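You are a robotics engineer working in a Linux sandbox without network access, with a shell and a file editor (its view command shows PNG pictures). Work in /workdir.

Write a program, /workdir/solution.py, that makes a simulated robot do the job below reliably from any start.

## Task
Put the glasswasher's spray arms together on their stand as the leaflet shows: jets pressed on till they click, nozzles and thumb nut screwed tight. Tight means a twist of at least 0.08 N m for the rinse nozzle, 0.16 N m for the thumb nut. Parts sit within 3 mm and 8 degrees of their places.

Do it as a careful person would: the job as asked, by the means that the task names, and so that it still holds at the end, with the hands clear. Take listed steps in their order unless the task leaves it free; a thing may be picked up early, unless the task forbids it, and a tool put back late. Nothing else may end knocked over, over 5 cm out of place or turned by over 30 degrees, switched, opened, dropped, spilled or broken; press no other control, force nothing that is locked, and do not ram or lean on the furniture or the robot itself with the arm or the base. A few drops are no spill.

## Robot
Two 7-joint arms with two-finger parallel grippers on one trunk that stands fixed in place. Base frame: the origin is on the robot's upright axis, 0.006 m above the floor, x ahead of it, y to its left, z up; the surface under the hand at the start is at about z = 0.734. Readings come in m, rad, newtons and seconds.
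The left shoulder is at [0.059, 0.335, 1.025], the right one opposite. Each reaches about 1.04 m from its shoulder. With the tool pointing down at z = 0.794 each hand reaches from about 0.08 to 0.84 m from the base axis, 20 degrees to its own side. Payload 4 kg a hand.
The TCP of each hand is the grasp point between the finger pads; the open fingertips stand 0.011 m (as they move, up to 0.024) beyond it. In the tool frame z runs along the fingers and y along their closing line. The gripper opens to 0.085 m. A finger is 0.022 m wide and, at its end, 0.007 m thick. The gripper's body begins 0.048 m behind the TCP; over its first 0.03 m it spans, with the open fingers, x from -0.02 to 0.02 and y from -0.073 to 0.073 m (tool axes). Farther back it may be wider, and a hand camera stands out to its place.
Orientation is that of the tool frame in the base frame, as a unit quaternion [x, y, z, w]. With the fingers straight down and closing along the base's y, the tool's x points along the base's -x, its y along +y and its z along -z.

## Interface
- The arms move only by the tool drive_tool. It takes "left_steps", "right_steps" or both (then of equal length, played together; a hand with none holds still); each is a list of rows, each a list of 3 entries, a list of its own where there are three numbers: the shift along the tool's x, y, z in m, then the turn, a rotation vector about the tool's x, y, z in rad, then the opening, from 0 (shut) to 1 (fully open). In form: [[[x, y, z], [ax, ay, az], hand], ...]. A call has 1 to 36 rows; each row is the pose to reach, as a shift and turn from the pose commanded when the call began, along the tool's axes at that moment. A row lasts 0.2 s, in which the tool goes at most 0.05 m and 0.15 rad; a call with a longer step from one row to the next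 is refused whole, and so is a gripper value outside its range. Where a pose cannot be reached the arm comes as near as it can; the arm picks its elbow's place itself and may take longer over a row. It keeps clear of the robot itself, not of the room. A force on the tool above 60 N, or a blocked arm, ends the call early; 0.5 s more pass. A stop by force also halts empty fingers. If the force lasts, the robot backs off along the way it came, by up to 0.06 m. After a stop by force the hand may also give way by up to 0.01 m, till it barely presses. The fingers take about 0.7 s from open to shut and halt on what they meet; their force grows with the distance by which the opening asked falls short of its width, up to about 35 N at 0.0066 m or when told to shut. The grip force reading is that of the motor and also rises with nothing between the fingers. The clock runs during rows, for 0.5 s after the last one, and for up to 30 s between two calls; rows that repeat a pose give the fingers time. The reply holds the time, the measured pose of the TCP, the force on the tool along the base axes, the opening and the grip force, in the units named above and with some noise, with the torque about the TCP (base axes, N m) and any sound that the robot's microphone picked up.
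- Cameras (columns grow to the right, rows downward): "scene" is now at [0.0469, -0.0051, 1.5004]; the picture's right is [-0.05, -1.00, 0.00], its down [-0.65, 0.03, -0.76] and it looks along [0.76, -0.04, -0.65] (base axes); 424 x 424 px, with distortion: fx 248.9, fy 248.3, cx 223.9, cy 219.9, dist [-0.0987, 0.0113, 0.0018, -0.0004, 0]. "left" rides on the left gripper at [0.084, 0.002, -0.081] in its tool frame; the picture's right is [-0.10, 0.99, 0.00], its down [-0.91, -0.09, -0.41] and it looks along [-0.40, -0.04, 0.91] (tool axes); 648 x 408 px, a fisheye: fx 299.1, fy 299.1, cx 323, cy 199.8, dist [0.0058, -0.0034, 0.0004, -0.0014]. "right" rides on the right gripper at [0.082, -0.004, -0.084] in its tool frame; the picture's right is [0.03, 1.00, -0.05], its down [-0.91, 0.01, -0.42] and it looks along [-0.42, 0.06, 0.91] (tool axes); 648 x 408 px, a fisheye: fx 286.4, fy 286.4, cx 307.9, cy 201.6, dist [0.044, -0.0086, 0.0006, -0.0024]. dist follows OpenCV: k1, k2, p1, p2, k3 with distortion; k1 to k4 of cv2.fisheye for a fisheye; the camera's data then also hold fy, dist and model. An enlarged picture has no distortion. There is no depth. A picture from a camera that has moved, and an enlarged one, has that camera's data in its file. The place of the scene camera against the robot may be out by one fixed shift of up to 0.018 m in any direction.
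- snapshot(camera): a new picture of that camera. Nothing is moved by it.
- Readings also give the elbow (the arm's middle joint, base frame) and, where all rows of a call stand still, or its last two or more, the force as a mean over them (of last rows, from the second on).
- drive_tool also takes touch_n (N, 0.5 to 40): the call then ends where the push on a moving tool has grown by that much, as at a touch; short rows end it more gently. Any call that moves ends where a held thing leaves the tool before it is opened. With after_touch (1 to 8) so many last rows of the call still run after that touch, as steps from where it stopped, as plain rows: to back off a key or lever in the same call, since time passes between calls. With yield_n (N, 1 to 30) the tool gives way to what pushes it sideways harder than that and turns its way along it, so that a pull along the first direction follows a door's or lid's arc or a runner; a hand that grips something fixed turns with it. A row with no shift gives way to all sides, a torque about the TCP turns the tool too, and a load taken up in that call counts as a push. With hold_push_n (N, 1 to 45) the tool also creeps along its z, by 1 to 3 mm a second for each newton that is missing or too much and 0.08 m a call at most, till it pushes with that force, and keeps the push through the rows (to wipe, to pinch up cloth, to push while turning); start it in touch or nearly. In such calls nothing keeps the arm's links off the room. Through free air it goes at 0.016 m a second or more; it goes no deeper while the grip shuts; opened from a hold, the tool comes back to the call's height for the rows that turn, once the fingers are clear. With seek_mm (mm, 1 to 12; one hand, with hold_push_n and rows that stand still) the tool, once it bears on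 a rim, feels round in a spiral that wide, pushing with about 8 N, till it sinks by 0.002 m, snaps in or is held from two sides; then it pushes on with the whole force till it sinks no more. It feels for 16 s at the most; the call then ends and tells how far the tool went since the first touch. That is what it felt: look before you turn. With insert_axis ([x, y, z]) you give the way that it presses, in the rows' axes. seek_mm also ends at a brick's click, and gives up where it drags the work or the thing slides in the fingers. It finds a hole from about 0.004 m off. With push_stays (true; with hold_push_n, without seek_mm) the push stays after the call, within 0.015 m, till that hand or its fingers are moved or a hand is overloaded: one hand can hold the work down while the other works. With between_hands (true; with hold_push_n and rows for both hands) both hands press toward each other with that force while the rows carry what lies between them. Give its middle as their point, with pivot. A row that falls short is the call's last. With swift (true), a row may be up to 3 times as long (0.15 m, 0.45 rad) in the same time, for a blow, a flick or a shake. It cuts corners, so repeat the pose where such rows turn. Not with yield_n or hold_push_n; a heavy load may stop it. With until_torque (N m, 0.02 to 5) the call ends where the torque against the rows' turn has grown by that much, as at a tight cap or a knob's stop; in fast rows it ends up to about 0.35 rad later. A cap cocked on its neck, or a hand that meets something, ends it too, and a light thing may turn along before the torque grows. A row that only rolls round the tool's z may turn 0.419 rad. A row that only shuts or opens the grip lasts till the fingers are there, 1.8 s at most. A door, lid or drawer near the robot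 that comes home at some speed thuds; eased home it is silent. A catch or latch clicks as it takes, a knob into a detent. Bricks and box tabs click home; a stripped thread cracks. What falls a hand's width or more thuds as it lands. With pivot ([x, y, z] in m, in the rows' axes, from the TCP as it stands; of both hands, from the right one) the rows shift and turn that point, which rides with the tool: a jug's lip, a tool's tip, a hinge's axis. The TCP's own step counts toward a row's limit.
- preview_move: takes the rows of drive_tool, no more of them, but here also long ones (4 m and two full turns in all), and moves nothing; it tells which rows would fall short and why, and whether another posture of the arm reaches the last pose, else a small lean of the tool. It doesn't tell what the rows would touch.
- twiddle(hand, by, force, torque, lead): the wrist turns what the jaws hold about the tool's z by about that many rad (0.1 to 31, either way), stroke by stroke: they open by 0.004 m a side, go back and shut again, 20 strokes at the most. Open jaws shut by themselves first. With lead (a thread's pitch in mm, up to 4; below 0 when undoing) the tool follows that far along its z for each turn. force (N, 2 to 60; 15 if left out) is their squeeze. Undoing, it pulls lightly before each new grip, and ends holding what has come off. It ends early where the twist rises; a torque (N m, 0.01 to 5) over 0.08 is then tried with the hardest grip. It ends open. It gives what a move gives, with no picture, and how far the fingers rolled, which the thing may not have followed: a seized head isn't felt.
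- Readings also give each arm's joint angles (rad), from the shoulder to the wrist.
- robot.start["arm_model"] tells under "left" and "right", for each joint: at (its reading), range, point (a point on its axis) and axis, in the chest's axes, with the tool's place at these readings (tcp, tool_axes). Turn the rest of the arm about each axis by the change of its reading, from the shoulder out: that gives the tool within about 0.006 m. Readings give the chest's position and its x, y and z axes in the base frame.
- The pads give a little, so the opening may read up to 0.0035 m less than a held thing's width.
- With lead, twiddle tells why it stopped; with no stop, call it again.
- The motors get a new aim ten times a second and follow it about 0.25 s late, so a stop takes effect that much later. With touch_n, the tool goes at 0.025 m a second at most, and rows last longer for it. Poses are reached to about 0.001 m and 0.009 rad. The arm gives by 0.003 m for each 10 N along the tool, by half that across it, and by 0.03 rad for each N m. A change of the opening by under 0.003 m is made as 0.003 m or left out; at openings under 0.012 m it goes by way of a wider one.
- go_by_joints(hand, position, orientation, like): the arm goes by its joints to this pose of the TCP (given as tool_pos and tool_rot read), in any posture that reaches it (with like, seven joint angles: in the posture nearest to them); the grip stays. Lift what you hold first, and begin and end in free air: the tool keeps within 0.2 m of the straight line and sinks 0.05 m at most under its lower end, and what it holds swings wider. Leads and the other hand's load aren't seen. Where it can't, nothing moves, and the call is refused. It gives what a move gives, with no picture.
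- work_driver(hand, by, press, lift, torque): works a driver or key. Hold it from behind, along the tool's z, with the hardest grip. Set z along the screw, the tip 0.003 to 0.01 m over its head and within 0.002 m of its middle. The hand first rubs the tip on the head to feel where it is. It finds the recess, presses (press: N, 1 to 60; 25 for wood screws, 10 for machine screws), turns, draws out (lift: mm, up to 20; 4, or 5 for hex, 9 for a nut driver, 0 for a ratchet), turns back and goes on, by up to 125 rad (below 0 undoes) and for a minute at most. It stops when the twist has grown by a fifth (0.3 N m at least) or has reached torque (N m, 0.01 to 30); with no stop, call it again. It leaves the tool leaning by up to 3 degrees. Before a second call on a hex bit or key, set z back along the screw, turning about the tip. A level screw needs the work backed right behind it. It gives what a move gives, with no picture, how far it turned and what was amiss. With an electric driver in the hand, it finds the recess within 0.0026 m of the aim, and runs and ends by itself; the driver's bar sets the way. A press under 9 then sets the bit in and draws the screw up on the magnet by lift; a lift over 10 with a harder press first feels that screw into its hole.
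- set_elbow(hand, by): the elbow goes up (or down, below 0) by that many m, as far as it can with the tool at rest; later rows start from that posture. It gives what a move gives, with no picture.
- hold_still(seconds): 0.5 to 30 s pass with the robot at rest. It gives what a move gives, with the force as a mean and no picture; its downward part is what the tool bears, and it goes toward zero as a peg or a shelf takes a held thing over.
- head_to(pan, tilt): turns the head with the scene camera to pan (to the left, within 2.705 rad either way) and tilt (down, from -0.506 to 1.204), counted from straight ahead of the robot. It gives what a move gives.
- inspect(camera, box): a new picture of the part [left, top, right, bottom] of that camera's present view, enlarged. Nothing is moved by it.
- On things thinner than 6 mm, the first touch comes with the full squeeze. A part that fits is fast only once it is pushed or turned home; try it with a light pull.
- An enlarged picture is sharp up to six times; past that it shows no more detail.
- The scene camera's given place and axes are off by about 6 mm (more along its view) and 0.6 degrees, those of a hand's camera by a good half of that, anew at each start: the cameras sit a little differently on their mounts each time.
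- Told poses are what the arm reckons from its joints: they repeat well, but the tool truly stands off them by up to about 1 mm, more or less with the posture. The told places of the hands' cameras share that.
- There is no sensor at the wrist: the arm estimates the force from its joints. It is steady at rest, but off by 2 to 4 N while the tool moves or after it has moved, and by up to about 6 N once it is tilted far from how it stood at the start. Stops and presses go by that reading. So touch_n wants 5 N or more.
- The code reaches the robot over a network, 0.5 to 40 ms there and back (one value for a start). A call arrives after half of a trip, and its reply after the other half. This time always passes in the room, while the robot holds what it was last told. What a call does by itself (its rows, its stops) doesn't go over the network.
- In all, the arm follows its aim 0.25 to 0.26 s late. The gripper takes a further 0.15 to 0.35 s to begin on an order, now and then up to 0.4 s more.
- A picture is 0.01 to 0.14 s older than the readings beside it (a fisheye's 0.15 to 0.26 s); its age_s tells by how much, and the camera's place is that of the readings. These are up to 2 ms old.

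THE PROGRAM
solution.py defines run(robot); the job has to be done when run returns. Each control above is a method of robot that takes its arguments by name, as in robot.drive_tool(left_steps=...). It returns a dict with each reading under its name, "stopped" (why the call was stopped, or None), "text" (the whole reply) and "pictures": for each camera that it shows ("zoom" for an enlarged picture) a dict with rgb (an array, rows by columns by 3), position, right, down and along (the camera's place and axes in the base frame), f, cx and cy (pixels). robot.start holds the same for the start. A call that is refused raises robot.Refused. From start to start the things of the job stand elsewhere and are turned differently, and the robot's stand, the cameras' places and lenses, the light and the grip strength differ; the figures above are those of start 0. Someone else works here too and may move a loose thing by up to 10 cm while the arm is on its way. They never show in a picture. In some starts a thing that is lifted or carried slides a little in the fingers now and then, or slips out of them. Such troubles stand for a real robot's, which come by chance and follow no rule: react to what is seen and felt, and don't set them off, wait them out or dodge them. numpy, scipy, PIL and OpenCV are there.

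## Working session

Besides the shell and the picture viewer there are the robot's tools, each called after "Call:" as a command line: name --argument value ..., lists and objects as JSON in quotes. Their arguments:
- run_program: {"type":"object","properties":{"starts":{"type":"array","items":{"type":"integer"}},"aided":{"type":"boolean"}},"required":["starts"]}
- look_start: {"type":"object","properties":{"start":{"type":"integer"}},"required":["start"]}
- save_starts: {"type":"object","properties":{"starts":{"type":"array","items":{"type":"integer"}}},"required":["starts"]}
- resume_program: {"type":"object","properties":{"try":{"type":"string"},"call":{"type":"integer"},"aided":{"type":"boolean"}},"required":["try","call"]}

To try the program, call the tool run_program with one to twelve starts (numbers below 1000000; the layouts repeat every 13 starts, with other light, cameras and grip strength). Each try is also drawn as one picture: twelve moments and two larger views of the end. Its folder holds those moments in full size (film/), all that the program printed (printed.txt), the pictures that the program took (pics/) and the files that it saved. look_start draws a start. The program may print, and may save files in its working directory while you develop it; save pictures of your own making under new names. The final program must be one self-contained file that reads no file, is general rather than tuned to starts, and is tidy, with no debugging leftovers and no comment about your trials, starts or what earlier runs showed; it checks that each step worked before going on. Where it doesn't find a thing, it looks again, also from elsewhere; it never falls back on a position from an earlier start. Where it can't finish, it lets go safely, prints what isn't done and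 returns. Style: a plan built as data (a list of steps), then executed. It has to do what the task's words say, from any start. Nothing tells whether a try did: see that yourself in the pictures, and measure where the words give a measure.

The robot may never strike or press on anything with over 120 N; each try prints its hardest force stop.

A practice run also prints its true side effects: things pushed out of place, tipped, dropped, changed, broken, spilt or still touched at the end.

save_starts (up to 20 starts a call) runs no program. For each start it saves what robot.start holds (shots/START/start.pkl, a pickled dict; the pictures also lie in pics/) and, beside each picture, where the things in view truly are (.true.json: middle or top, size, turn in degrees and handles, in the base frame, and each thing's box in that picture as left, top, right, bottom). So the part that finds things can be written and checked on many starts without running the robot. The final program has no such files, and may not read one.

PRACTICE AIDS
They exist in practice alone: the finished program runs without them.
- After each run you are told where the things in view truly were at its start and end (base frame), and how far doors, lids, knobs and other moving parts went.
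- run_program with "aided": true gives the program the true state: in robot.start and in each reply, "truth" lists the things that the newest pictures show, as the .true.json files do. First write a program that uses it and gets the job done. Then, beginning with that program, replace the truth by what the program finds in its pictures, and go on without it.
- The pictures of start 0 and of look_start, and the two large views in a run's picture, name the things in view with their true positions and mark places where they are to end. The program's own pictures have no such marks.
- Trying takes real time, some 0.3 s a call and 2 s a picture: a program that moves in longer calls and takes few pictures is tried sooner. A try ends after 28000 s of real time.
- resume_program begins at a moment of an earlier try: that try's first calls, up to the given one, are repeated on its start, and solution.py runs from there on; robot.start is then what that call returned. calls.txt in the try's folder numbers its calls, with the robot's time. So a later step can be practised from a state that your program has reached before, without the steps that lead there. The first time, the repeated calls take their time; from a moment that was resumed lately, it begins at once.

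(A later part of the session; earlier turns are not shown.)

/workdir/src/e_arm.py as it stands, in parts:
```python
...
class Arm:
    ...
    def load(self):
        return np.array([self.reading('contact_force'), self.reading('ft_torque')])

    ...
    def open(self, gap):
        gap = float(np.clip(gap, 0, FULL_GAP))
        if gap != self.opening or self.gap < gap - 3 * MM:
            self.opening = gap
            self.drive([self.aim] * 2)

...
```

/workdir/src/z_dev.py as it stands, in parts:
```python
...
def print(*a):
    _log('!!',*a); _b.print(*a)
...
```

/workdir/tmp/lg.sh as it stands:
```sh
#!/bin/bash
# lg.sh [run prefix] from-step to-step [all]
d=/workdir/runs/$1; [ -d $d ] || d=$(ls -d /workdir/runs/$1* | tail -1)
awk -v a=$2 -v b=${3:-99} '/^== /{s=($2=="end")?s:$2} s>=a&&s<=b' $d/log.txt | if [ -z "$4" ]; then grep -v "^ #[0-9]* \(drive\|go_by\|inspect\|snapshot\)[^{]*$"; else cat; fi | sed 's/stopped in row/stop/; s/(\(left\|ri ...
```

Call:
run_program --starts '[1,2,3,4,5,6,7,8,10,11,12,13]' --aided true

```text
start 1: the program ran to its end; ended at 274 s after 182 calls; force stops 0; side effects: none; picture: runs/030_start1/film.png
truly, at the start (base frame, m): spindle stand middle [0.724, -0.079, 0.812], turned -85.0 degrees; bearing bush middle [0.556, -0.307, 0.759], turned 52.0 degrees; wash arm middle [0.679, 0.3, 0.765], turned 169.0 degrees; spacer sleeve middle [0.727, -0.329, 0.767], turned -76.0 degrees; rinse arm middle [0.694, -0.472, 0.763], turned -172.0 degrees; bearing bush middle [0.554, -0.382, 0.759], turned -163.0 degrees; wash jet middle [0.763, 0.207, 0.761], turned -121.0 degrees; wash jet middle [0.671, -0.36, 0.761], turned -62.0 degrees; wash jet middle [0.648, 0.17, 0.761], turned 170.0 degrees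; wash jet middle [0.758, 0.141, 0.761], turned 121.0 degrees; rinse nozzle middle [0.658, -0.294, 0.762], turned -162.0 degrees; rinse nozzle middle [0.633, 0.232, 0.762], turned -63.0 degrees; thumb nut middle [0.717, -0.388, 0.762], turned -127.0 degrees; parts tray middle [0.694, 0.234, 0.756], turned -94.0 degrees; parts tray middle [0.68, -0.388, 0.756], turned -84.0 degrees
truly, at the end (base frame, m): spindle stand middle [0.724, -0.079, 0.812], turned -85.0 degrees; bearing bush middle [0.556, -0.307, 0.759], turned 52.0 degrees; wash arm middle [0.679, 0.3, 0.765], turned 169.0 degrees; spacer sleeve middle [0.727, -0.329, 0.767], turned -76.0 degrees; rinse arm middle [0.694, -0.472, 0.763], turned -172.0 degrees; bearing bush middle [0.554, -0.382, 0.759], turned -163.0 degrees; wash jet middle [0.763, 0.207, 0.761], turned -121.0 degrees; wash jet middle [0.671, -0.36, 0.761], turned -62.0 degrees; wash jet middle [0.648, 0.17, 0.761], turned 170.0 degrees; wash jet middle [0.758, 0.141, 0.761], turned 121.0 degrees; rinse nozzle middle [0.658, -0.294, 0.762], turned -162.0 degrees; rinse nozzle middle [0.633, 0.232, 0.762], turned -63.0 degrees; thumb nut middle [0.717, -0.388, 0.762], turned -127.0 degrees; parts tray middle [0.68, -0.388, 0.756], turned -84.0 degrees
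put on the lower bush: the right arm was stopped: stopped in row 13 (right hand): the arm was blocked (upper arm on something outside); the commanded pose is now the measured one
put on the lower bush: the right arm was stopped: stopped in row 7 (right hand): the arm was blocked (upper arm on something outside); the commanded pose is now the measured one
put on the lower bush: the right arm was stopped: stopped in row 7 (right hand): the arm was blocked (upper arm on something outside); the commanded pose is now the measured one
put on the lower bush: the right arm was stopped: stopped in row 3 (right hand): the arm was blocked (upper arm on something outside); the commanded pose is now the measured one
put on the lower bush: the right arm was stopped: stopped in row 7 (right hand): the arm was blocked; the commanded pose is now the measured one
put on the lower bush: the right arm was stopped: stopped in row 7 (right hand): the arm was blocked (upper arm on something outside); the commanded pose is now the measured one
put on the lower bush: the right arm was stopped: stopped in row 7 (right hand): the arm was blocked (upper arm on something outside); the commanded pose is now the measured one
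Not done: put on the lower bush; put on the wash arm; click on jet 1; click on jet 2; click on jet 3; click on jet 4; put on the sleeve; put on the rinse arm; put on nozzle 1; put on nozzle 2; screw nozzle 1 tight; screw nozzle 2 tight; put on the upper bush; put on the thumb nut; screw the thumb nut tight; set the arms as the leaflet shows

start 2: the program ran to its end; ended at 1184 s after 670 calls; force stops 0; side effects: none; picture: runs/030_start2/film.png
truly, at the start (base frame, m): spindle stand middle [0.699, -0.029, 0.809], turned -96.0 degrees; bearing bush middle [0.786, -0.261, 0.751], turned 75.0 degrees; wash arm middle [0.677, 0.295, 0.758], turned -180.0 degrees; spacer sleeve middle [0.78, -0.196, 0.759], turned 161.0 degrees; rinse arm middle [0.757, -0.384, 0.755], turned -162.0 degrees; bearing bush middle [0.644, -0.327, 0.751], turned 173.0 degrees; wash jet middle [0.732, 0.211, 0.753], turned -114.0 degrees; wash jet middle [0.664, 0.201, 0.753], turned -167.0 degrees; wash jet middle [0.658, 0.124, 0.753], turned 74.0 degrees; wash jet middle [0.755, 0.113, 0.753], turned -55.0 degrees; rinse nozzle middle [0.693, -0.198, 0.755], turned 6.0 degrees; rinse nozzle middle [0.719, -0.267, 0.755], turned 52.0 degrees; thumb nut middle [0.614, -0.203, 0.754], turned 109.0 degrees; parts tray middle [0.694, 0.22, 0.747], turned -94.0 degrees; parts tray middle [0.753, -0.29, 0.747], turned -79.0 degrees
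truly, at the end (base frame, m): spindle stand middle [0.639, -0.045, 0.809], turned 7.0 degrees; bearing bush middle [0.786, -0.263, 0.751], turned 75.0 degrees; wash arm middle [0.639, -0.044, 0.789], turned -145.0 degrees; spacer sleeve middle [0.64, -0.044, 0.815], turned -46.0 degrees; rinse arm middle [0.639, -0.044, 0.842], turned -60.0 degrees; bearing bush middle [0.639, -0.045, 0.768], turned -58.0 degrees; wash jet middle [0.585, -0.083, 0.804], turned -4.0 degrees; wash jet middle [0.739, 0.026, 0.804], turned -60.0 degrees; wash jet middle [0.693, -0.006, 0.804], turned -130.0 degrees; wash jet middle [0.539, -0.115, 0.804], turned 72.0 degrees; rinse nozzle middle [0.688, -0.129, 0.86], turned 14.0 degrees; rinse nozzle middle [0.591, 0.04, 0.86], turned -179.0 degrees; thumb nut middle [0.615, -0.205, 0.754], turned 109.0 degrees
put on nozzle 1: the nozzle does not go on
put on nozzle 1: the nozzle does not go on
put on nozzle 1: the nozzle does not go on
put on nozzle 1: the nozzle does not go on
put on nozzle 1: the nozzle does not go on
put on nozzle 2: the stand is not where it was seen
put on nozzle 2: the nozzle is not where it was seen
put on nozzle 2: no hand can get at the part
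put on nozzle 2: no hand can get at the part
put on nozzle 2: no hand can get at the part
put on nozzle 2: no hand can get at the part
put on nozzle 2: no hand can get at the part
Not done: put on nozzle 2; screw nozzle 1 tight; screw nozzle 2 tight; put on the upper bush; put on the thumb nut; screw the thumb nut tight; set the arms as the leaflet shows

start 3: the program ran to its end; ended at 1172 s after 663 calls; force stops 0; side effects: none; picture: runs/030_start3/film.png
truly, at the start (base frame, m): spindle stand middle [0.726, -0.132, 0.816], turned -104.0 degrees; bearing bush middle [0.763, -0.369, 0.758], turned -75.0 degrees; wash arm middle [0.699, 0.249, 0.764], turned -158.0 degrees; spacer sleeve middle [0.751, -0.295, 0.766], turned -79.0 degrees; rinse arm middle [0.685, -0.453, 0.762], turned -163.0 degrees; bearing bush middle [0.572, -0.381, 0.758], turned 18.0 degrees; wash jet middle [0.754, 0.162, 0.76], turned -138.0 degrees; wash jet middle [0.641, 0.174, 0.76], turned 94.0 degrees; wash jet middle [0.66, -0.29, 0.76], turned -46.0 degrees; wash jet middle [0.783, 0.104, 0.76], turned -23.0 degrees; rinse nozzle middle [0.683, 0.087, 0.761], turned -134.0 degrees; rinse nozzle middle [0.655, -0.38, 0.761], turned 88.0 degrees; thumb nut middle [0.56, -0.328, 0.761], turned 61.0 degrees; parts tray middle [0.688, -0.391, 0.753], turned -88.0 degrees; parts tray middle [0.704, 0.187, 0.753], turned -87.0 degrees
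truly, at the end (base frame, m): spindle stand middle [0.726, -0.132, 0.816], turned -104.0 degrees; bearing bush middle [0.726, -0.132, 0.775], turned -58.0 degrees; wash arm middle [0.726, -0.132, 0.796], turned -103.0 degrees; spacer sleeve middle [0.726, -0.132, 0.822], turned -85.0 degrees; rinse arm middle [0.726, -0.132, 0.849], turned 145.0 degrees; bearing bush middle [0.711, -0.171, 0.769], turned 155.0 degrees; wash jet middle [0.711, -0.197, 0.811], turned -135.0 degrees; wash jet middle [0.741, -0.067, 0.811], turned 83.0 degrees; wash jet middle [0.754, -0.013, 0.811], turned -47.0 degrees; wash jet middle [0.699, -0.251, 0.811], turned -56.0 degrees; rinse nozzle middle [0.683, 0.087, 0.761], turned -134.0 degrees; rinse nozzle middle [0.66, -0.38, 0.761], turned 73.0 degrees; thumb nut middle [0.56, -0.328, 0.761], turned 61.0 degrees; parts tray middle [0.688, -0.391, 0.753], turned -88.0 degrees
put on the lower bush: the bush is no longer between the fingers
put on nozzle 1: the nozzle does not go on
put on nozzle 1: the nozzle does not go on
put on nozzle 1: the nozzle does not go on
put on nozzle 1: the nozzle does not go on
put on nozzle 1: the nozzle does not go on
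put on nozzle 1: the nozzle is no longer between the fingers
put on nozzle 1: the nozzle does not go on
Not done: put on nozzle 1; put on nozzle 2; screw nozzle 1 tight; screw nozzle 2 tight; put on the upper bush; put on the thumb nut; screw the thumb nut tight; set the arms as the leaflet shows

start 4: the program ran to its end; ended at 1178 s after 664 calls; force stops 0; side effects: none; picture: runs/030_start4/film.png
truly, at the start (base frame, m): spindle stand middle [0.687, -0.054, 0.795], turned -105.0 degrees; bearing bush middle [0.606, -0.309, 0.741], turned -108.0 degrees; wash arm middle [0.651, 0.363, 0.747], turned 168.0 degrees; spacer sleeve middle [0.782, -0.233, 0.748], turned -94.0 degrees; rinse arm middle [0.696, -0.418, 0.745], turned -172.0 degrees; bearing bush middle [0.79, -0.322, 0.741], turned 117.0 degrees; wash jet middle [0.729, 0.288, 0.743], turned 176.0 degrees; wash jet middle [0.644, 0.277, 0.743], turned -27.0 degrees; wash jet middle [0.704, -0.23, 0.743], turned 47.0 degrees; wash jet middle [0.651, 0.243, 0.743], turned 158.0 degrees; rinse nozzle middle [0.702, -0.318, 0.744], turned -124.0 degrees; rinse nozzle middle [0.755, 0.237, 0.744], turned -82.0 degrees; thumb nut middle [0.596, -0.231, 0.744], turned -4.0 degrees; parts tray middle [0.672, 0.312, 0.737], turned -81.0 degrees; parts tray middle [0.719, -0.333, 0.737], turned -92.0 degrees
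truly, at the end (base frame, m): spindle stand middle [0.687, -0.054, 0.795], turned -105.0 degrees; bearing bush middle [0.686, -0.054, 0.757], turned -92.0 degrees; wash arm middle [0.686, -0.054, 0.776], turned 76.0 degrees; spacer sleeve middle [0.686, -0.054, 0.801], turned -125.0 degrees; rinse arm middle [0.687, -0.054, 0.825], turned 164.0 degrees; bearing bush middle [0.79, -0.322, 0.741], turned 117.0 degrees; wash jet middle [0.714, 0.057, 0.79], turned 129.0 degrees; wash jet middle [0.659, -0.165, 0.79], turned -16.0 degrees; wash jet middle [0.701, 0.006, 0.79], turned -11.0 degrees; wash jet middle [0.671, -0.114, 0.79], turned 170.0 degrees; rinse nozzle middle [0.705, -0.318, 0.744], turned -102.0 degrees; rinse nozzle middle [0.755, 0.237, 0.744], turned -82.0 degrees; thumb nut middle [0.596, -0.231, 0.744], turned -4.0 degrees; parts tray middle [0.672, 0.312, 0.737], turned -81.0 degrees
click on jet 4: the jet is not where it was seen
put on nozzle 1: the nozzle does not go on
put on nozzle 1: the nozzle does not go on
put on nozzle 1: the nozzle does not go on
put on nozzle 1: the nozzle does not go on
put on nozzle 1: the nozzle does not go on
put on nozzle 1: the nozzle does not go on
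put on nozzle 1: the nozzle is no longer between the fingers
Not done: put on nozzle 1; put on nozzle 2; screw nozzle 1 tight; screw nozzle 2 tight; put on the upper bush; put on the thumb nut; screw the thumb nut tight; set the arms as the leaflet shows

start 5: the program ran to its end; ended at 1012 s after 605 calls; force stops 0; side effects: none; picture: runs/030_start5/film.png
truly, at the start (base frame, m): spindle stand middle [0.715, 0.01, 0.815], turned -116.0 degrees; bearing bush middle [0.744, -0.304, 0.76], turned -177.0 degrees; wash arm middle [0.693, 0.401, 0.766], turned -179.0 degrees; spacer sleeve middle [0.743, -0.249, 0.768], turned -36.0 degrees; rinse arm middle [0.671, -0.402, 0.764], turned 179.0 degrees; bearing bush middle [0.593, -0.321, 0.76], turned 163.0 degrees; wash jet middle [0.766, 0.305, 0.762], turned -108.0 degrees; wash jet middle [0.668, 0.269, 0.762], turned 126.0 degrees; wash jet middle [0.648, 0.228, 0.762], turned 131.0 degrees; wash jet middle [0.661, -0.328, 0.762], turned 23.0 degrees; rinse nozzle middle [0.681, -0.227, 0.764], turned -7.0 degrees; rinse nozzle middle [0.758, 0.2, 0.764], turned -11.0 degrees; thumb nut middle [0.57, -0.215, 0.763], turned -39.0 degrees; parts tray middle [0.692, -0.314, 0.757], turned -92.0 degrees
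truly, at the end (base frame, m): spindle stand middle [0.715, 0.01, 0.815], turned -116.0 degrees; bearing bush middle [0.744, -0.304, 0.76], turned -177.0 degrees; wash arm middle [0.715, 0.01, 0.796], turned -119.0 degrees; spacer sleeve middle [0.716, 0.01, 0.821], turned -17.0 degrees; rinse arm middle [0.671, -0.402, 0.764], turned 179.0 degrees; bearing bush middle [0.716, 0.01, 0.776], turned -147.0 degrees; wash jet middle [0.659, -0.092, 0.81], turned -165.0 degrees; wash jet middle [0.772, 0.112, 0.81], turned 112.0 degrees; wash jet middle [0.685, -0.045, 0.81], turned 80.0 degrees; wash jet middle [0.746, 0.065, 0.81], turned 54.0 degrees; rinse nozzle middle [0.681, -0.227, 0.764], turned -7.0 degrees; rinse nozzle middle [0.758, 0.2, 0.764], turned -11.0 degrees; thumb nut middle [0.57, -0.215, 0.763], turned -39.0 degrees; parts tray middle [0.692, -0.314, 0.757], turned -92.0 degrees
calibrate the hand cameras: the jet is not where it was seen
click on jet 2: the jet does not go on
click on jet 4: the stand is not where it was seen
click on jet 4: the stand is not where it was seen
put on the sleeve: the sleeve is not where it was seen
put on the sleeve: no hand can get at the part
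put on the sleeve: the sleeve is not where it was seen
put on the sleeve: the sleeve is not where it was seen
put on the rinse arm: no hand can get at the part
put on the rinse arm: no hand can get at the part
put on the rinse arm: no hand can get at the part
put on the rinse arm: no hand can get at the part
put on the rinse arm: no hand can get at the part
put on the rinse arm: no hand can get at the part
put on the rinse arm: no hand can get at the part
Not done: put on the rinse arm; put on nozzle 1; put on nozzle 2; screw nozzle 1 tight; screw nozzle 2 tight; put on the upper bush; put on the thumb nut; screw the thumb nut tight; set the arms as the leaflet shows

start 6: the program ran to its end; ended at 1143 s after 651 calls; force stops 0; side effects: spray nozzle was dropped, not set down; picture: runs/030_start6/film.png
truly, at the start (base frame, m): spindle stand middle [0.721, -0.096, 0.812], turned -103.0 degrees; bearing bush middle [0.608, -0.265, 0.755], turned 136.0 degrees; wash arm middle [0.744, 0.321, 0.761], turned 177.0 degrees; spacer sleeve middle [0.779, -0.279, 0.763], turned 143.0 degrees; rinse arm middle [0.703, -0.455, 0.759], turned -17.0 degrees; bearing bush middle [0.574, -0.344, 0.755], turned 22.0 degrees; wash jet middle [0.776, 0.183, 0.757], turned 38.0 degrees; wash jet middle [0.68, 0.204, 0.757], turned 150.0 degrees; wash jet middle [0.648, 0.143, 0.757], turned -47.0 degrees; wash jet middle [0.79, 0.132, 0.757], turned -93.0 degrees; rinse nozzle middle [0.652, -0.301, 0.758], turned 34.0 degrees; rinse nozzle middle [0.667, -0.366, 0.758], turned -19.0 degrees; thumb nut middle [0.734, -0.37, 0.758], turned 137.0 degrees; parts tray middle [0.731, 0.22, 0.751], turned -101.0 degrees
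truly, at the end (base frame, m): spindle stand middle [0.722, -0.097, 0.812], turned -104.0 degrees; bearing bush middle [0.608, -0.265, 0.755], turned 136.0 degrees; wash arm middle [0.721, -0.096, 0.792], turned 76.0 degrees; spacer sleeve middle [0.722, -0.097, 0.818], turned 119.0 degrees; rinse arm middle [0.722, -0.096, 0.844], turned -56.0 degrees; bearing bush middle [0.722, -0.097, 0.772], turned 59.0 degrees; wash jet middle [0.737, -0.034, 0.807], turned 24.0 degrees; wash jet middle [0.706, -0.159, 0.807], turned 147.0 degrees; wash jet middle [0.693, -0.212, 0.807], turned -75.0 degrees; wash jet middle [0.749, 0.019, 0.807], turned -79.0 degrees; rinse nozzle middle [0.739, -0.234, 0.755], turned 59.0 degrees; rinse nozzle middle [0.671, -0.355, 0.758], turned -13.0 degrees; thumb nut middle [0.734, -0.37, 0.758], turned 137.0 degrees
put on the wash arm: the wash arm is no longer between the fingers
put on the wash arm: the wash arm is not where it was seen
put on nozzle 1: the nozzle does not go on
put on nozzle 1: the nozzle does not go on
put on nozzle 1: the nozzle is no longer between the fingers
put on nozzle 1: the nozzle does not go on
put on nozzle 1: the nozzle is no longer between the fingers
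put on nozzle 1: the nozzle does not go on
put on nozzle 1: the nozzle does not go on
Not done: put on nozzle 1; put on nozzle 2; screw nozzle 1 tight; screw nozzle 2 tight; put on the upper bush; put on the thumb nut; screw the thumb nut tight; set the arms as the leaflet shows

start 7: the program ran to its end; ended at 424 s after 231 calls; force stops 0; side effects: spray set left was pushed out of place; picture: runs/030_start7/film.png
truly, at the start (base frame, m): spindle stand middle [0.725, -0.052, 0.813], turned -127.0 degrees; bearing bush middle [0.593, -0.318, 0.752], turned 69.0 degrees; wash arm middle [0.654, 0.292, 0.759], turned 14.0 degrees; spacer sleeve middle [0.749, -0.329, 0.761], turned 24.0 degrees; rinse arm middle [0.706, -0.442, 0.756], turned -170.0 degrees; bearing bush middle [0.613, -0.408, 0.752], turned 134.0 degrees; wash jet middle [0.751, 0.182, 0.754], turned -77.0 degrees; wash jet middle [0.637, 0.196, 0.754], turned 175.0 degrees; wash jet middle [0.67, 0.144, 0.754], turned -168.0 degrees; wash jet middle [0.752, 0.136, 0.754], turned 82.0 degrees; rinse nozzle middle [0.657, -0.314, 0.756], turned -36.0 degrees; rinse nozzle middle [0.673, -0.393, 0.756], turned -6.0 degrees; thumb nut middle [0.755, -0.387, 0.755], turned -107.0 degrees; parts tray middle [0.711, -0.389, 0.748], turned -87.0 degrees; parts tray middle [0.684, 0.206, 0.748], turned -71.0 degrees
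truly, at the end (base frame, m): spindle stand middle [0.735, -0.146, 0.813], turned -151.0 degrees; bearing bush middle [0.736, -0.146, 0.77], turned 76.0 degrees; wash arm middle [0.57, 0.036, 0.763], turned 49.0 degrees; spacer sleeve middle [0.749, -0.33, 0.761], turned 23.0 degrees; rinse arm middle [0.706, -0.443, 0.756], turned -170.0 degrees; bearing bush middle [0.612, -0.408, 0.752], turned 134.0 degrees; wash jet middle [0.613, 0.044, 0.759], turned -38.0 degrees; wash jet middle [0.778, -0.078, 0.766], turned -173.0 degrees; wash jet middle [0.692, -0.083, 0.772], turned 157.0 degrees; wash jet middle [0.638, 0.047, 0.761], turned -31.0 degrees; rinse nozzle middle [0.657, -0.315, 0.756], turned -36.0 degrees; rinse nozzle middle [0.673, -0.394, 0.756], turned -6.0 degrees; thumb nut middle [0.755, -0.388, 0.755], turned -107.0 degrees
put on the wash arm: the wash arm is no longer between the fingers
put on the wash arm: the fingers met something on their way down
put on the wash arm: the fingers met something on their way down
put on the wash arm: the fingers met something on their way down
put on the wash arm: the fingers met something on their way down
put on the wash arm: the fingers met something on their way down
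put on the wash arm: the fingers met something on their way down
Not done: put on the wash arm; click on jet 1; click on jet 2; click on jet 3; click on jet 4; put on the sleeve; put on the rinse arm; put on nozzle 1; put on nozzle 2; screw nozzle 1 tight; screw nozzle 2 tight; put on the upper bush; put on the thumb nut; screw the thumb nut tight; set the arms as the leaflet shows

start 8: the program ran to its end; ended at 1590 s after 699 calls; force stops 0; side effects: none; picture: runs/030_start8/film.png
truly, at the start (base frame, m): spindle stand middle [0.632, -0.458, 0.816], turned -121.0 degrees; bearing bush middle [0.326, -0.554, 0.76], turned 180.0 degrees; wash arm middle [0.834, -0.162, 0.766], turned 146.0 degrees; spacer sleeve middle [0.446, -0.627, 0.768], turned 122.0 degrees; rinse arm middle [0.318, -0.724, 0.764], turned 162.0 degrees; bearing bush middle [0.405, -0.698, 0.76], turned 115.0 degrees; wash jet middle [0.805, -0.271, 0.762], turned -43.0 degrees; wash jet middle [0.348, -0.643, 0.762], turned 55.0 degrees; wash jet middle [0.377, -0.572, 0.762], turned -118.0 degrees; wash jet middle [0.78, -0.297, 0.762], turned -126.0 degrees; rinse nozzle middle [0.748, -0.17, 0.763], turned 153.0 degrees; thumb nut middle [0.281, -0.606, 0.763], turned -39.0 degrees; parts tray middle [0.375, -0.667, 0.756], turned -125.0 degrees
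truly, at the end (base frame, m): spindle stand middle [0.632, -0.458, 0.816], turned -121.0 degrees; bearing bush middle [0.326, -0.554, 0.76], turned 180.0 degrees; wash arm middle [0.631, -0.457, 0.797], turned -121.0 degrees; spacer sleeve middle [0.632, -0.457, 0.821], turned 156.0 degrees; rinse arm middle [0.632, -0.457, 0.847], turned 149.0 degrees; bearing bush middle [0.631, -0.458, 0.777], turned 131.0 degrees; wash jet middle [0.571, -0.558, 0.811], turned -101.0 degrees; wash jet middle [0.691, -0.357, 0.811], turned 102.0 degrees; wash jet middle [0.664, -0.403, 0.811], turned -86.0 degrees; wash jet middle [0.599, -0.512, 0.811], turned -141.0 degrees; rinse nozzle middle [0.712, -0.504, 0.86], turned -91.0 degrees; rinse nozzle middle [0.552, -0.41, 0.864], turned 103.0 degrees; thumb nut middle [0.281, -0.606, 0.763], turned -39.0 degrees; parts tray middle [0.375, -0.667, 0.756], turned -125.0 degrees
put on nozzle 2: the nozzle is no longer between the fingers
screw nozzle 1 tight: drive_tool was refused: row 1 steps farther than a row can; nothing moved
screw nozzle 1 tight: drive_tool was refused: row 1 steps farther than a row can; nothing moved
screw nozzle 1 tight: drive_tool was refused: row 1 steps farther than a row can; nothing moved
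screw nozzle 1 tight: drive_tool was refused: row 1 steps farther than a row can; nothing moved
screw nozzle 1 tight: drive_tool was refused: row 1 steps farther than a row can; nothing moved
screw nozzle 1 tight: drive_tool was refused: row 1 steps farther than a row can; nothing moved
screw nozzle 1 tight: drive_tool was refused: row 1 steps farther than a row can; nothing moved
Not done: screw nozzle 1 tight; screw nozzle 2 tight; put on the upper bush; put on the thumb nut; screw the thumb nut tight; set the arms as the leaflet shows

start 10: the program ran to its end; ended at 577 s after 351 calls; force stops 0; side effects: none; picture: runs/030_start10/film.png
truly, at the start (base frame, m): spindle stand middle [0.606, -0.483, 0.811], turned -96.0 degrees; bearing bush middle [0.306, -0.553, 0.755], turned 7.0 degrees; wash arm middle [0.854, -0.155, 0.761], turned 166.0 degrees; spacer sleeve middle [0.48, -0.628, 0.763], turned -60.0 degrees; rinse arm middle [0.327, -0.739, 0.759], turned 153.0 degrees; bearing bush middle [0.445, -0.697, 0.755], turned 103.0 degrees; wash jet middle [0.726, -0.238, 0.757], turned -38.0 degrees; wash jet middle [0.75, -0.185, 0.757], turned -94.0 degrees; wash jet middle [0.347, -0.657, 0.757], turned 39.0 degrees; wash jet middle [0.385, -0.593, 0.757], turned 41.0 degrees; rinse nozzle middle [0.82, -0.276, 0.758], turned -92.0 degrees; rinse nozzle middle [0.869, -0.226, 0.758], turned 95.0 degrees; thumb nut middle [0.302, -0.613, 0.758], turned -35.0 degrees; parts tray middle [0.381, -0.679, 0.751], turned -122.0 degrees
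truly, at the end (base frame, m): spindle stand middle [0.605, -0.483, 0.811], turned -96.0 degrees; bearing bush middle [0.306, -0.553, 0.755], turned 7.0 degrees; wash arm middle [0.605, -0.483, 0.791], turned 84.0 degrees; spacer sleeve middle [0.48, -0.628, 0.763], turned -60.0 degrees; rinse arm middle [0.327, -0.739, 0.759], turned 153.0 degrees; bearing bush middle [0.606, -0.483, 0.771], turned 126.0 degrees; wash jet middle [0.726, -0.238, 0.757], turned -38.0 degrees; wash jet middle [0.75, -0.185, 0.757], turned -94.0 degrees; wash jet middle [0.347, -0.657, 0.757], turned 39.0 degrees; wash jet middle [0.592, -0.599, 0.807], turned 60.0 degrees; rinse nozzle middle [0.82, -0.276, 0.758], turned -92.0 degrees; rinse nozzle middle [0.869, -0.226, 0.758], turned 95.0 degrees; thumb nut middle [0.302, -0.613, 0.758], turned -35.0 degrees; parts tray middle [0.381, -0.679, 0.751], turned -122.0 degrees
click on jet 1: the jet does not click
click on jet 1: the jet does not click
click on jet 1: the jet does not click
click on jet 1: the jet does not click
click on jet 1: the jet does not click
click on jet 1: the jet does not click
click on jet 1: the jet does not click
Not done: click on jet 1; click on jet 2; click on jet 3; click on jet 4; put on the sleeve; put on the rinse arm; put on nozzle 1; put on nozzle 2; screw nozzle 1 tight; screw nozzle 2 tight; put on the upper bush; put on the thumb nut; screw the thumb nut tight; set the arms as the leaflet shows

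start 11: the program ran to its end; ended at 1242 s after 699 calls; force stops 0; side effects: none; picture: runs/030_start11/film.png
truly, at the start (base frame, m): spindle stand middle [0.707, -0.096, 0.811], turned -95.0 degrees; bearing bush middle [0.519, -0.38, 0.755], turned -100.0 degrees; wash arm middle [0.699, 0.233, 0.761], turned -20.0 degrees; spacer sleeve middle [0.681, -0.335, 0.763], turned -3.0 degrees; rinse arm middle [0.625, -0.508, 0.759], turned -177.0 degrees; bearing bush middle [0.671, -0.412, 0.755], turned 157.0 degrees; wash jet middle [0.742, 0.148, 0.757], turned 22.0 degrees; wash jet middle [0.667, 0.168, 0.757], turned 156.0 degrees; wash jet middle [0.633, -0.415, 0.757], turned -41.0 degrees; wash jet middle [0.657, 0.092, 0.757], turned 106.0 degrees; rinse nozzle middle [0.609, -0.331, 0.758], turned -129.0 degrees; rinse nozzle middle [0.767, 0.048, 0.758], turned 165.0 degrees; thumb nut middle [0.539, -0.425, 0.758], turned 59.0 degrees; parts tray middle [0.635, -0.435, 0.751], turned -86.0 degrees; parts tray middle [0.711, 0.158, 0.751], turned -93.0 degrees
truly, at the end (base frame, m): spindle stand middle [0.706, -0.096, 0.811], turned -95.0 degrees; bearing bush middle [0.661, -0.148, 0.766], turned -70.0 degrees; wash arm middle [0.707, -0.096, 0.792], turned -95.0 degrees; spacer sleeve middle [0.706, -0.095, 0.817], turned 39.0 degrees; rinse arm middle [0.706, -0.096, 0.843], turned 174.0 degrees; bearing bush middle [0.706, -0.096, 0.772], turned -162.0 degrees; wash jet middle [0.713, -0.032, 0.806], turned 1.0 degrees; wash jet middle [0.718, 0.022, 0.806], turned 149.0 degrees; wash jet middle [0.695, -0.214, 0.806], turned -60.0 degrees; wash jet middle [0.7, -0.16, 0.806], turned 98.0 degrees; rinse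 nozzle middle [0.615, -0.332, 0.758], turned -135.0 degrees; rinse nozzle middle [0.767, 0.048, 0.758], turned 165.0 degrees; thumb nut middle [0.539, -0.425, 0.758], turned 59.0 degrees; parts tray middle [0.635, -0.435, 0.751], turned -86.0 degrees
put on the lower bush: the bush is no longer between the fingers
click on jet 4: the jet is not where it was seen
put on nozzle 1: the stand is not where it was seen
put on nozzle 1: the nozzle does not go on
put on nozzle 1: the stand is not where it was seen
put on nozzle 1: the nozzle does not go on
put on nozzle 1: the nozzle does not go on
put on nozzle 1: the nozzle does not go on
put on nozzle 1: the nozzle does not go on
Not done: put on nozzle 1; put on nozzle 2; screw nozzle 1 tight; screw nozzle 2 tight; put on the upper bush; put on the thumb nut; screw the thumb nut tight; set the arms as the leaflet shows

start 12: the program ran to its end; ended at 1258 s after 661 calls; force stops 0; side effects: none; picture: runs/030_start12/film.png
truly, at the start (base frame, m): spindle stand middle [0.72, -0.136, 0.804], turned -116.0 degrees; bearing bush middle [0.558, -0.362, 0.747], turned 103.0 degrees; wash arm middle [0.7, 0.218, 0.754], turned -167.0 degrees; spacer sleeve middle [0.757, -0.324, 0.755], turned -144.0 degrees; rinse arm middle [0.624, -0.499, 0.751], turned -3.0 degrees; bearing bush middle [0.713, -0.409, 0.747], turned -29.0 degrees; wash jet middle [0.646, -0.326, 0.749], turned 116.0 degrees; wash jet middle [0.663, 0.111, 0.749], turned 62.0 degrees; wash jet middle [0.628, -0.38, 0.749], turned 15.0 degrees; wash jet middle [0.784, 0.042, 0.749], turned 170.0 degrees; rinse nozzle middle [0.784, 0.143, 0.751], turned -112.0 degrees; rinse nozzle middle [0.693, 0.068, 0.751], turned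 -49.0 degrees; thumb nut middle [0.545, -0.303, 0.75], turned 155.0 degrees; parts tray middle [0.663, -0.407, 0.743], turned -103.0 degrees
truly, at the end (base frame, m): spindle stand middle [0.72, -0.136, 0.804], turned -116.0 degrees; bearing bush middle [0.72, -0.136, 0.764], turned 150.0 degrees; wash arm middle [0.72, -0.135, 0.785], turned -115.0 degrees; spacer sleeve middle [0.719, -0.136, 0.81], turned -110.0 degrees; rinse arm middle [0.72, -0.136, 0.837], turned -26.0 degrees; bearing bush middle [0.713, -0.409, 0.747], turned -29.0 degrees; wash jet middle [0.748, -0.077, 0.799], turned 147.0 degrees; wash jet middle [0.692, -0.194, 0.799], turned 36.0 degrees; wash jet middle [0.771, -0.027, 0.799], turned 22.0 degrees; wash jet middle [0.668, -0.244, 0.799], turned 166.0 degrees; rinse nozzle middle [0.789, 0.141, 0.751], turned -120.0 degrees; rinse nozzle middle [0.806, -0.178, 0.849], turned -69.0 degrees; thumb nut middle [0.545, -0.303, 0.75], turned 155.0 degrees; parts tray middle [0.663, -0.407, 0.743], turned -103.0 degrees
put on the wash arm: the right arm was stopped: stopped in row 9 (right hand): the arm was blocked (upper arm on something outside); the commanded pose is now the measured one
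put on nozzle 1: the nozzle does not go on
put on nozzle 1: the nozzle does not go on
put on nozzle 2: the stand is not where it was seen
put on nozzle 2: the stand is not where it was seen
put on nozzle 2: the stand is not where it was seen
put on nozzle 2: the stand is not where it was seen
put on nozzle 2: the stand is not where it was seen
put on nozzle 2: the stand is not where it was seen
put on nozzle 2: the stand is not where it was seen
Not done: put on nozzle 2; screw nozzle 1 tight; screw nozzle 2 tight; put on the upper bush; put on the thumb nut; screw the thumb nut tight; set the arms as the leaflet shows

start 13: the program ran to its end; ended at 1700 s after 753 calls; force stops 0; side effects: none; picture: runs/030_start13/film.png
truly, at the start (base frame, m): spindle stand middle [0.729, -0.067, 0.806], turned -69.0 degrees; bearing bush middle [0.573, -0.329, 0.745], turned -89.0 degrees; wash arm middle [0.743, 0.354, 0.752], turned -10.0 degrees; spacer sleeve middle [0.744, -0.363, 0.754], turned 157.0 degrees; rinse arm middle [0.677, -0.484, 0.749], turned -16.0 degrees; bearing bush middle [0.548, -0.384, 0.745], turned 11.0 degrees; wash jet middle [0.791, 0.259, 0.747], turned 75.0 degrees; wash jet middle [0.689, 0.273, 0.747], turned -137.0 degrees; wash jet middle [0.675, 0.203, 0.747], turned 87.0 degrees; wash jet middle [0.776, 0.178, 0.747], turned 176.0 degrees; rinse nozzle middle [0.655, -0.345, 0.749], turned 145.0 degrees; rinse nozzle middle [0.632, -0.388, 0.749], turned -6.0 degrees; thumb nut middle [0.718, -0.422, 0.748], turned -159.0 degrees; parts tray middle [0.736, 0.269, 0.741], turned -93.0 degrees; parts tray middle [0.673, -0.405, 0.741], turned -95.0 degrees
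truly, at the end (base frame, m): spindle stand middle [0.729, -0.067, 0.806], turned -69.0 degrees; bearing bush middle [0.547, -0.312, 0.745], turned -89.0 degrees; wash arm middle [0.729, -0.067, 0.785], turned -70.0 degrees; spacer sleeve middle [0.729, -0.066, 0.812], turned -139.0 degrees; rinse arm middle [0.729, -0.066, 0.84], turned 17.0 degrees; bearing bush middle [0.729, -0.067, 0.763], turned 78.0 degrees; wash jet middle [0.705, -0.002, 0.801], turned 36.0 degrees; wash jet middle [0.753, -0.132, 0.801], turned 167.0 degrees; wash jet middle [0.773, -0.187, 0.801], turned 32.0 degrees; wash jet middle [0.684, 0.053, 0.801], turned 108.0 degrees; rinse nozzle middle [0.632, -0.096, 0.858], turned 163.0 degrees; rinse nozzle middle [0.826, -0.037, 0.854], turned 13.0 degrees; thumb nut middle [0.718, -0.422, 0.748], turned -159.0 degrees; parts tray middle [0.673, -0.405, 0.741], turned -95.0 degrees
put on the lower bush: the bush is not where it was seen
put on the sleeve: drive_tool was refused: row 1 steps farther than a row can; nothing moved
put on the sleeve: the sleeve is not where it was seen
screw nozzle 1 tight: drive_tool was refused: row 1 steps farther than a row can; nothing moved
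screw nozzle 1 tight: drive_tool was refused: row 1 steps farther than a row can; nothing moved
screw nozzle 1 tight: drive_tool was refused: row 1 steps farther than a row can; nothing moved
screw nozzle 1 tight: drive_tool was refused: row 1 steps farther than a row can; nothing moved
screw nozzle 1 tight: drive_tool was refused: row 1 steps farther than a row can; nothing moved
screw nozzle 1 tight: drive_tool was refused: row 1 steps farther than a row can; nothing moved
screw nozzle 1 tight: drive_tool was refused: row 1 steps farther than a row can; nothing moved
Not done: screw nozzle 1 tight; screw nozzle 2 tight; put on the upper bush; put on the thumb nut; screw the thumb nut tight; set the arms as the leaflet shows
```

```bash
cd /workdir; tmp/lg.sh 030_start1 4 4 all | head -32; echo; grep -B6 -A1 -m1 "upper arm" runs/030_start12/log.txt | cut -c1-170; echo; grep -B6 -m1 REFUSED runs/030_start13/log.txt | cut -c1-170;  echo; grep -B7 -m1 "drive_tool REFUSED" runs/030_start8/log.txt | cut -c1-170
```

```text
== 4 put on the lower bush (call 86, t 138, cpu 13, wall 129)
 choose_grasp 9.6 right lean 0.66->0.66 at [-9 0 28] twist 0.76->-0.25 stretch 0.376->0.519 tilt 0.0->0.0
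 choose_grasp 8.4 right lean 0.54->0.54 at [-8 0 29] twist 0.38->-0.25 stretch 0.348->0.551 tilt 0.0->0.0
 #87 go_by r n=0 t=143 p=[547.1 -385.7 970.9] F=[2 -0 0] gap=85.1 q3=0.09 q4=2.01 q7=1.1 ey=-0.36 
 #88 drive r n=14 t=146 p=[546.6 -383.2 844.3] F=[2 -0 -1] gap=85.1 q3=-0.56 q4=2.16 q7=1.8 ey=-0.48 stop 13 : the arm was blocked (upper arm on something outside); the 
!! put on the lower bush: the right arm was stopped: stop 13 : the arm was blocked (upper arm on something outside); the commanded pose is now the measured one
 #89 drive r n=7 t=148 p=[546.5 -384.4 970.3] F=[0 0 1] gap=85.1 q3=0.17 q4=2.02 q7=1.1 ey=-0.35 
 #90 go_by r n=0 t=151 p=[676.3 -107.2 997.8] F=[0 -0 0] gap=85.1 q3=0.16 q4=1.04 q7=0.1 ey=-0.23 
 #91 drive r n=4 t=153 p=[676.3 -107.3 998.3] F=[0 -0 0] gap=85.1 q3=0.16 q4=1.05 q7=0.1 ey=-0.23 
 #92 inspect [157, 9, 453, 305]
 search track [0.66 0.62]
 track [724.0 -80.1 750.5] 96.3 stand err[0.0 -1.1 1.3] yaw 1.3 tilt 0.0/0
 #93 drive r n=6 t=155 p=[676.7 -108.4 1038.3] F=[2 -0 -1] gap=85.1 q3=0.16 q4=0.94 q7=0.1 ey=-0.23 
 #94 inspect [156, 8, 454, 306]
 candidates white r=15 0.31 0.13 0.12 0.11 0.10
 candidates yellow r=8 0.68 0.37 0.33 0.22 0.19 0.18 0.14
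 #95 inspect [366, 262, 474, 370]
 identify 0.70 bush err[2.0 -0.3 1.8] tilt 0.0/0 [558 -307 761] | bus.0:.70 jet.0:.23 jet3.1:.00
 #96 inspect [385, 0, 493, 108]
 identify 0.26 jet err[251.0 153.6 0.7] tilt 28.6/0 [922 -206 762] | jet.0:.19 jet3.1:.16 jet.5:.29 jet1.6:.13
 #97 inspect [108, 34, 216, 142]
 identify 0.79 jet err[-0.3 -3.0 1.8] tilt 0.0/0 [758 138 763] | jet.0:.79 jet3.1:.49
 #98 go_by r n=0 t=158 p=[626.1 -393.3 1041.9] F=[2 -0 -1] gap=85.1 q3=0.17 q4=1.32 q7=0.1 ey=-0.34 
 #99 drive r n=4 t=159 p=[626.2 -393.3 1041.9] F=[2 -0 -1] gap=85.1 q3=0.17 q4=1.32 q7=0.1 ey=-0.34 
 #100 inspect [152, 3, 460, 311]
 candidates white r=15 0.77 0.76 0.48 0.33 0.21
 candidates yellow r=8 0.75 0.40 0.23 0.07 0.07 0.05 0.03
 #101 inspect [261, 201, 369, 309]
 identify 0.79 bush err[0.4 -1.8 2.1] tilt 0.0/0 [554 -384 761] | bus.0:.79
 #102 inspect [230, 115, 338, 223]
 identify 0.96 jet err[-0.6 -1.8 1.7] tilt 0.0/0 [670 -362 763] | jet.0:.96 jet3.1:.49
 choose_grasp 10.1 right lean 0.54->0.54 at [-8 0 29] twist 1.02->-0.25 stretch 0.433->0.551 tilt 0.0->0.0

 #119 drive r n=12 t=208 p=[692.9 216.1 765.1] F=[-3 5 4] gap=62.8 q3=0.23 q4=0.83 q7=-0.9 ey=-0.02 {'touch_n': 8}  
 #120 drive r n=2 t=210 p=[692.5 216.5 766.0] F=[-3 4 3] gap=47.5 q3=0.23 q4=0.84 q7=-0.9 ey=-0.02   
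 #121 drive r n=4 t=212 p=[692.5 215.9 785.5] F=[-3 4 2] gap=47.5 q3=0.23 q4=0.84 q7=-0.9 ey=-0.02   
 #122 drive r n=12 t=215 p=[686.6 75.7 839.7] F=[-2 2 2] gap=47.5 q3=-0.12 q4=1.42 q7=-0.4 ey=-0.18   
 #123 set_e r n=0 t=216 p=[686.8 75.8 839.8] F=[-2 2 2] gap=47.5 q3=-0.12 q4=1.42 q7=-0.4 ey=-0.18 {'by': 0.2}  
 #124 drive r n=11 t=218 p=[681.7 -65.7 901.9] F=[-2 2 0] gap=47.5 q3=-0.84 q4=1.54 q7=0.2 ey=-0.41   
 #125 drive r n=9 t=221 p=[674.1 -146.7 930.0] F=[-2 2 1] gap=47.5 q3=-1.11 q4=1.43 q7=0.7 ey=-0.51   stopped in row 9 (right hand): the arm was blocked (upper arm on som
!! put on the wash arm: the right arm was stopped: stopped in row 9 (right hand): the arm was blocked (upper arm on something outside); the commanded pose is now the meas

      search heights_on [0.80 0.80 0.78]
    heights_on [2.3]jet err[-0.6 1.5 0.1] tilt 0.3/0
== 10 put on the sleeve  (call 300, t 496, cpu 30, wall 527)
    choose_grasp 19.4 right lean 0.90->1.03 at [-16 0 21] twist -0.47->-0.05 stretch 0.703->0.620 tilt 0.5->0.4
 #301 drive l n=5 t=499 p=[687.3 57.1 953.5] F=[-1 0 -0] gap=85.3 q3=-0.28 q4=0.70 q7=0.8 ey=0.24   
 #302 go_by l n=0 t=503 p=[357.5 297.2 1033.9] F=[0 0 -1] gap=85.3 q3=0.09 q4=1.90 q7=0.0 ey=0.33   
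 #303 go_by_joints REFUSED it found no way there; nothing moved

 #405 drive r n=16 t=762 p=[710.5 -496.1 881.2] F=[-2 -3 1] gap=20.0 q3=1.33 q4=1.08 q7=-1.1 ey=-0.15   
 #406 drive r n=16 t=766 p=[702.8 -507.8 880.6] F=[-1 1 3] gap=29.1 q3=-0.47 q4=1.53 q7=1.1 ey=-0.54   
    stroke [712.0 -505.0 860.0] yaw -92.0 tilt 0 | [632.0 -458.0 847.0] yaw 149.0 tilt 0 q3 -0.47
 #407 drive r n=8 t=768 p=[704.0 -500.6 881.3] F=[-2 -2 -0] gap=29.1 q3=0.42 q4=1.71 q7=0.3 ey=-0.31   
 #408 drive r n=2 t=770 p=[703.3 -500.8 880.9] F=[0 0 2] gap=20.3 q3=0.42 q4=1.72 q7=0.3 ey=-0.31   
 #409 drive r n=3 t=771 p=[703.6 -499.8 880.6] F=[-4 -2 3] gap=20.3 q3=0.80 q4=1.65 q7=-0.0 ey=-0.22   
 #410 drive r n=2 t=772 p=[704.3 -498.7 880.4] F=[1 -0 1] gap=30.1 q3=0.81 q4=1.65 q7=-0.0 ey=-0.22   
 #411 drive_tool REFUSED row 1 steps farther than a row can; nothing moved
```

View /workdir/runs/030_start1/film.png

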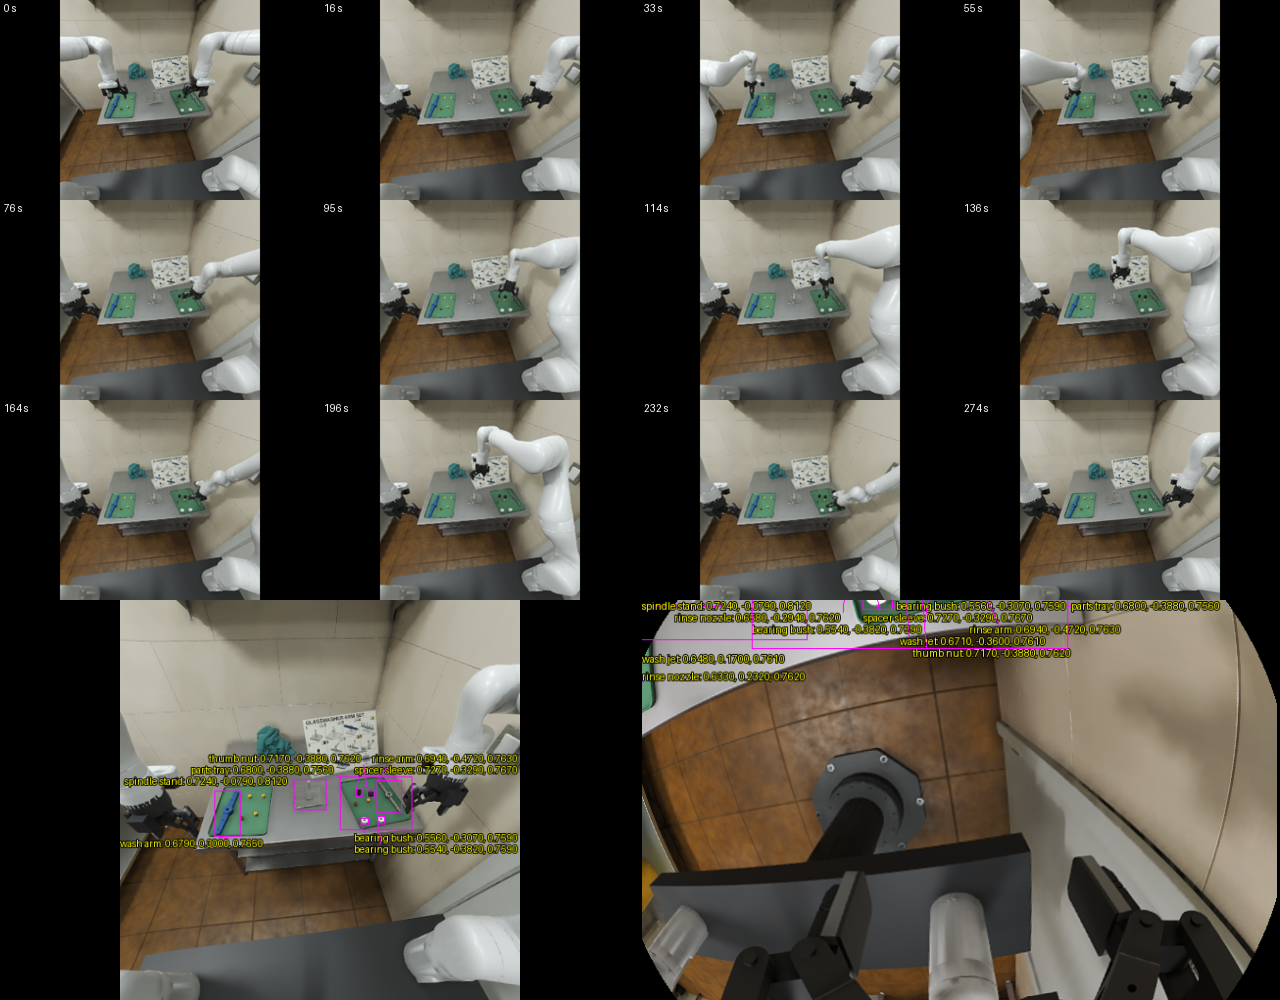

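```bash
cd /workdir && cat > tmp/w1.py <<'E'
import pickle,glob,numpy as np
np.set_printoptions(precision=2,suppress=True,linewidth=200)
for d in sorted(glob.glob('runs/0[23]*/rec.pkl')):
    rec=pickle.load(open(d,'rb'))['rec']; E=[e for _,_,e in rec if not isinstance(e,str) and 't' in e]
    hits=[e for e in E if e['stopped'] and 'blocked' in e['stopped']]
    ok=[e for e in E if not e['stopped']]
    if not d.startswith('runs/030') and not hits: continue
    m=min(ok,key=lambda e:e['right_elbow'][1]); l=max(ok,key=lambda e:e['left_elbow'][1])
    print(d[5:-8],'min ok',np.array(m['right_elbow']),'left max',np.array(l['left_elbow']),'hits',*[np.array(e['right_elbow']) for e in hits])
E
python3 tmp/w1.py
```

```text
028_start9 min ok [ 0.21 -0.65  1.25] left max [0.06 0.34 1.45] hits [ 0.14 -0.65  1.29] [ 0.14 -0.66  1.28]
029_start10 min ok [ 0.28 -0.6   1.25] left max [0.06 0.34 1.45] hits [ 0.2  -0.68  1.22]
029_start4 min ok [ 0.37 -0.46  1.28] left max [0.2  0.37 1.42] hits [ 0.45 -0.42  1.16] [ 0.38 -0.45  1.27] [ 0.37 -0.45  1.28] [ 0.37 -0.45  1.28]
029_start7 min ok [ 0.16 -0.56  1.37] left max [0.26 0.34 1.39] hits [ 0.16 -0.56  1.37] [ 0.32 -0.54  1.28]
030_start1 min ok [ 0.26 -0.49  1.36] left max [0.27 0.36 1.39] hits [ 0.24 -0.48  1.38] [ 0.25 -0.48  1.37] [ 0.26 -0.47  1.37] [ 0.27 -0.47  1.36] [ 0.27 -0.47  1.36] [ 0.26 -0.47  1.37] [ 0.26 -0.48  1.36] [ 0.27 -0.47  1.36]
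030_start10 min ok [ 0.15 -0.62  1.32] left max [0.07 0.33 1.45] hits
030_start11 min ok [ 0.23 -0.49  1.38] left max [0.38 0.43 1.27] hits
030_start12 min ok [ 0.37 -0.42  1.3 ] left max [0.06 0.34 1.45] hits [ 0.36 -0.51  1.26]
030_start13 min ok [ 0.22 -0.43  1.4 ] left max [0.38 0.37 1.3 ] hits
030_start2 min ok [ 0.24 -0.47  1.38] left max [0.34 0.43 1.32] hits
030_start3 min ok [ 0.36 -0.42  1.3 ] left max [0.06 0.34 1.45] hits [ 0.06 -0.34  1.45]
030_start4 min ok [ 0.27 -0.43  1.38] left max [0.33 0.59 1.22] hits
030_start5 min ok [ 0.17 -0.41  1.42] left max [0.36 0.41 1.31] hits
030_start6 min ok [ 0.17 -0.39  1.43] left max [0.36 0.36 1.31] hits
030_start7 min ok [ 0.31 -0.39  1.36] left max [0.06 0.34 1.45] hits
030_start8 min ok [ 0.14 -0.6   1.34] left max [0.06 0.33 1.45] hits
```

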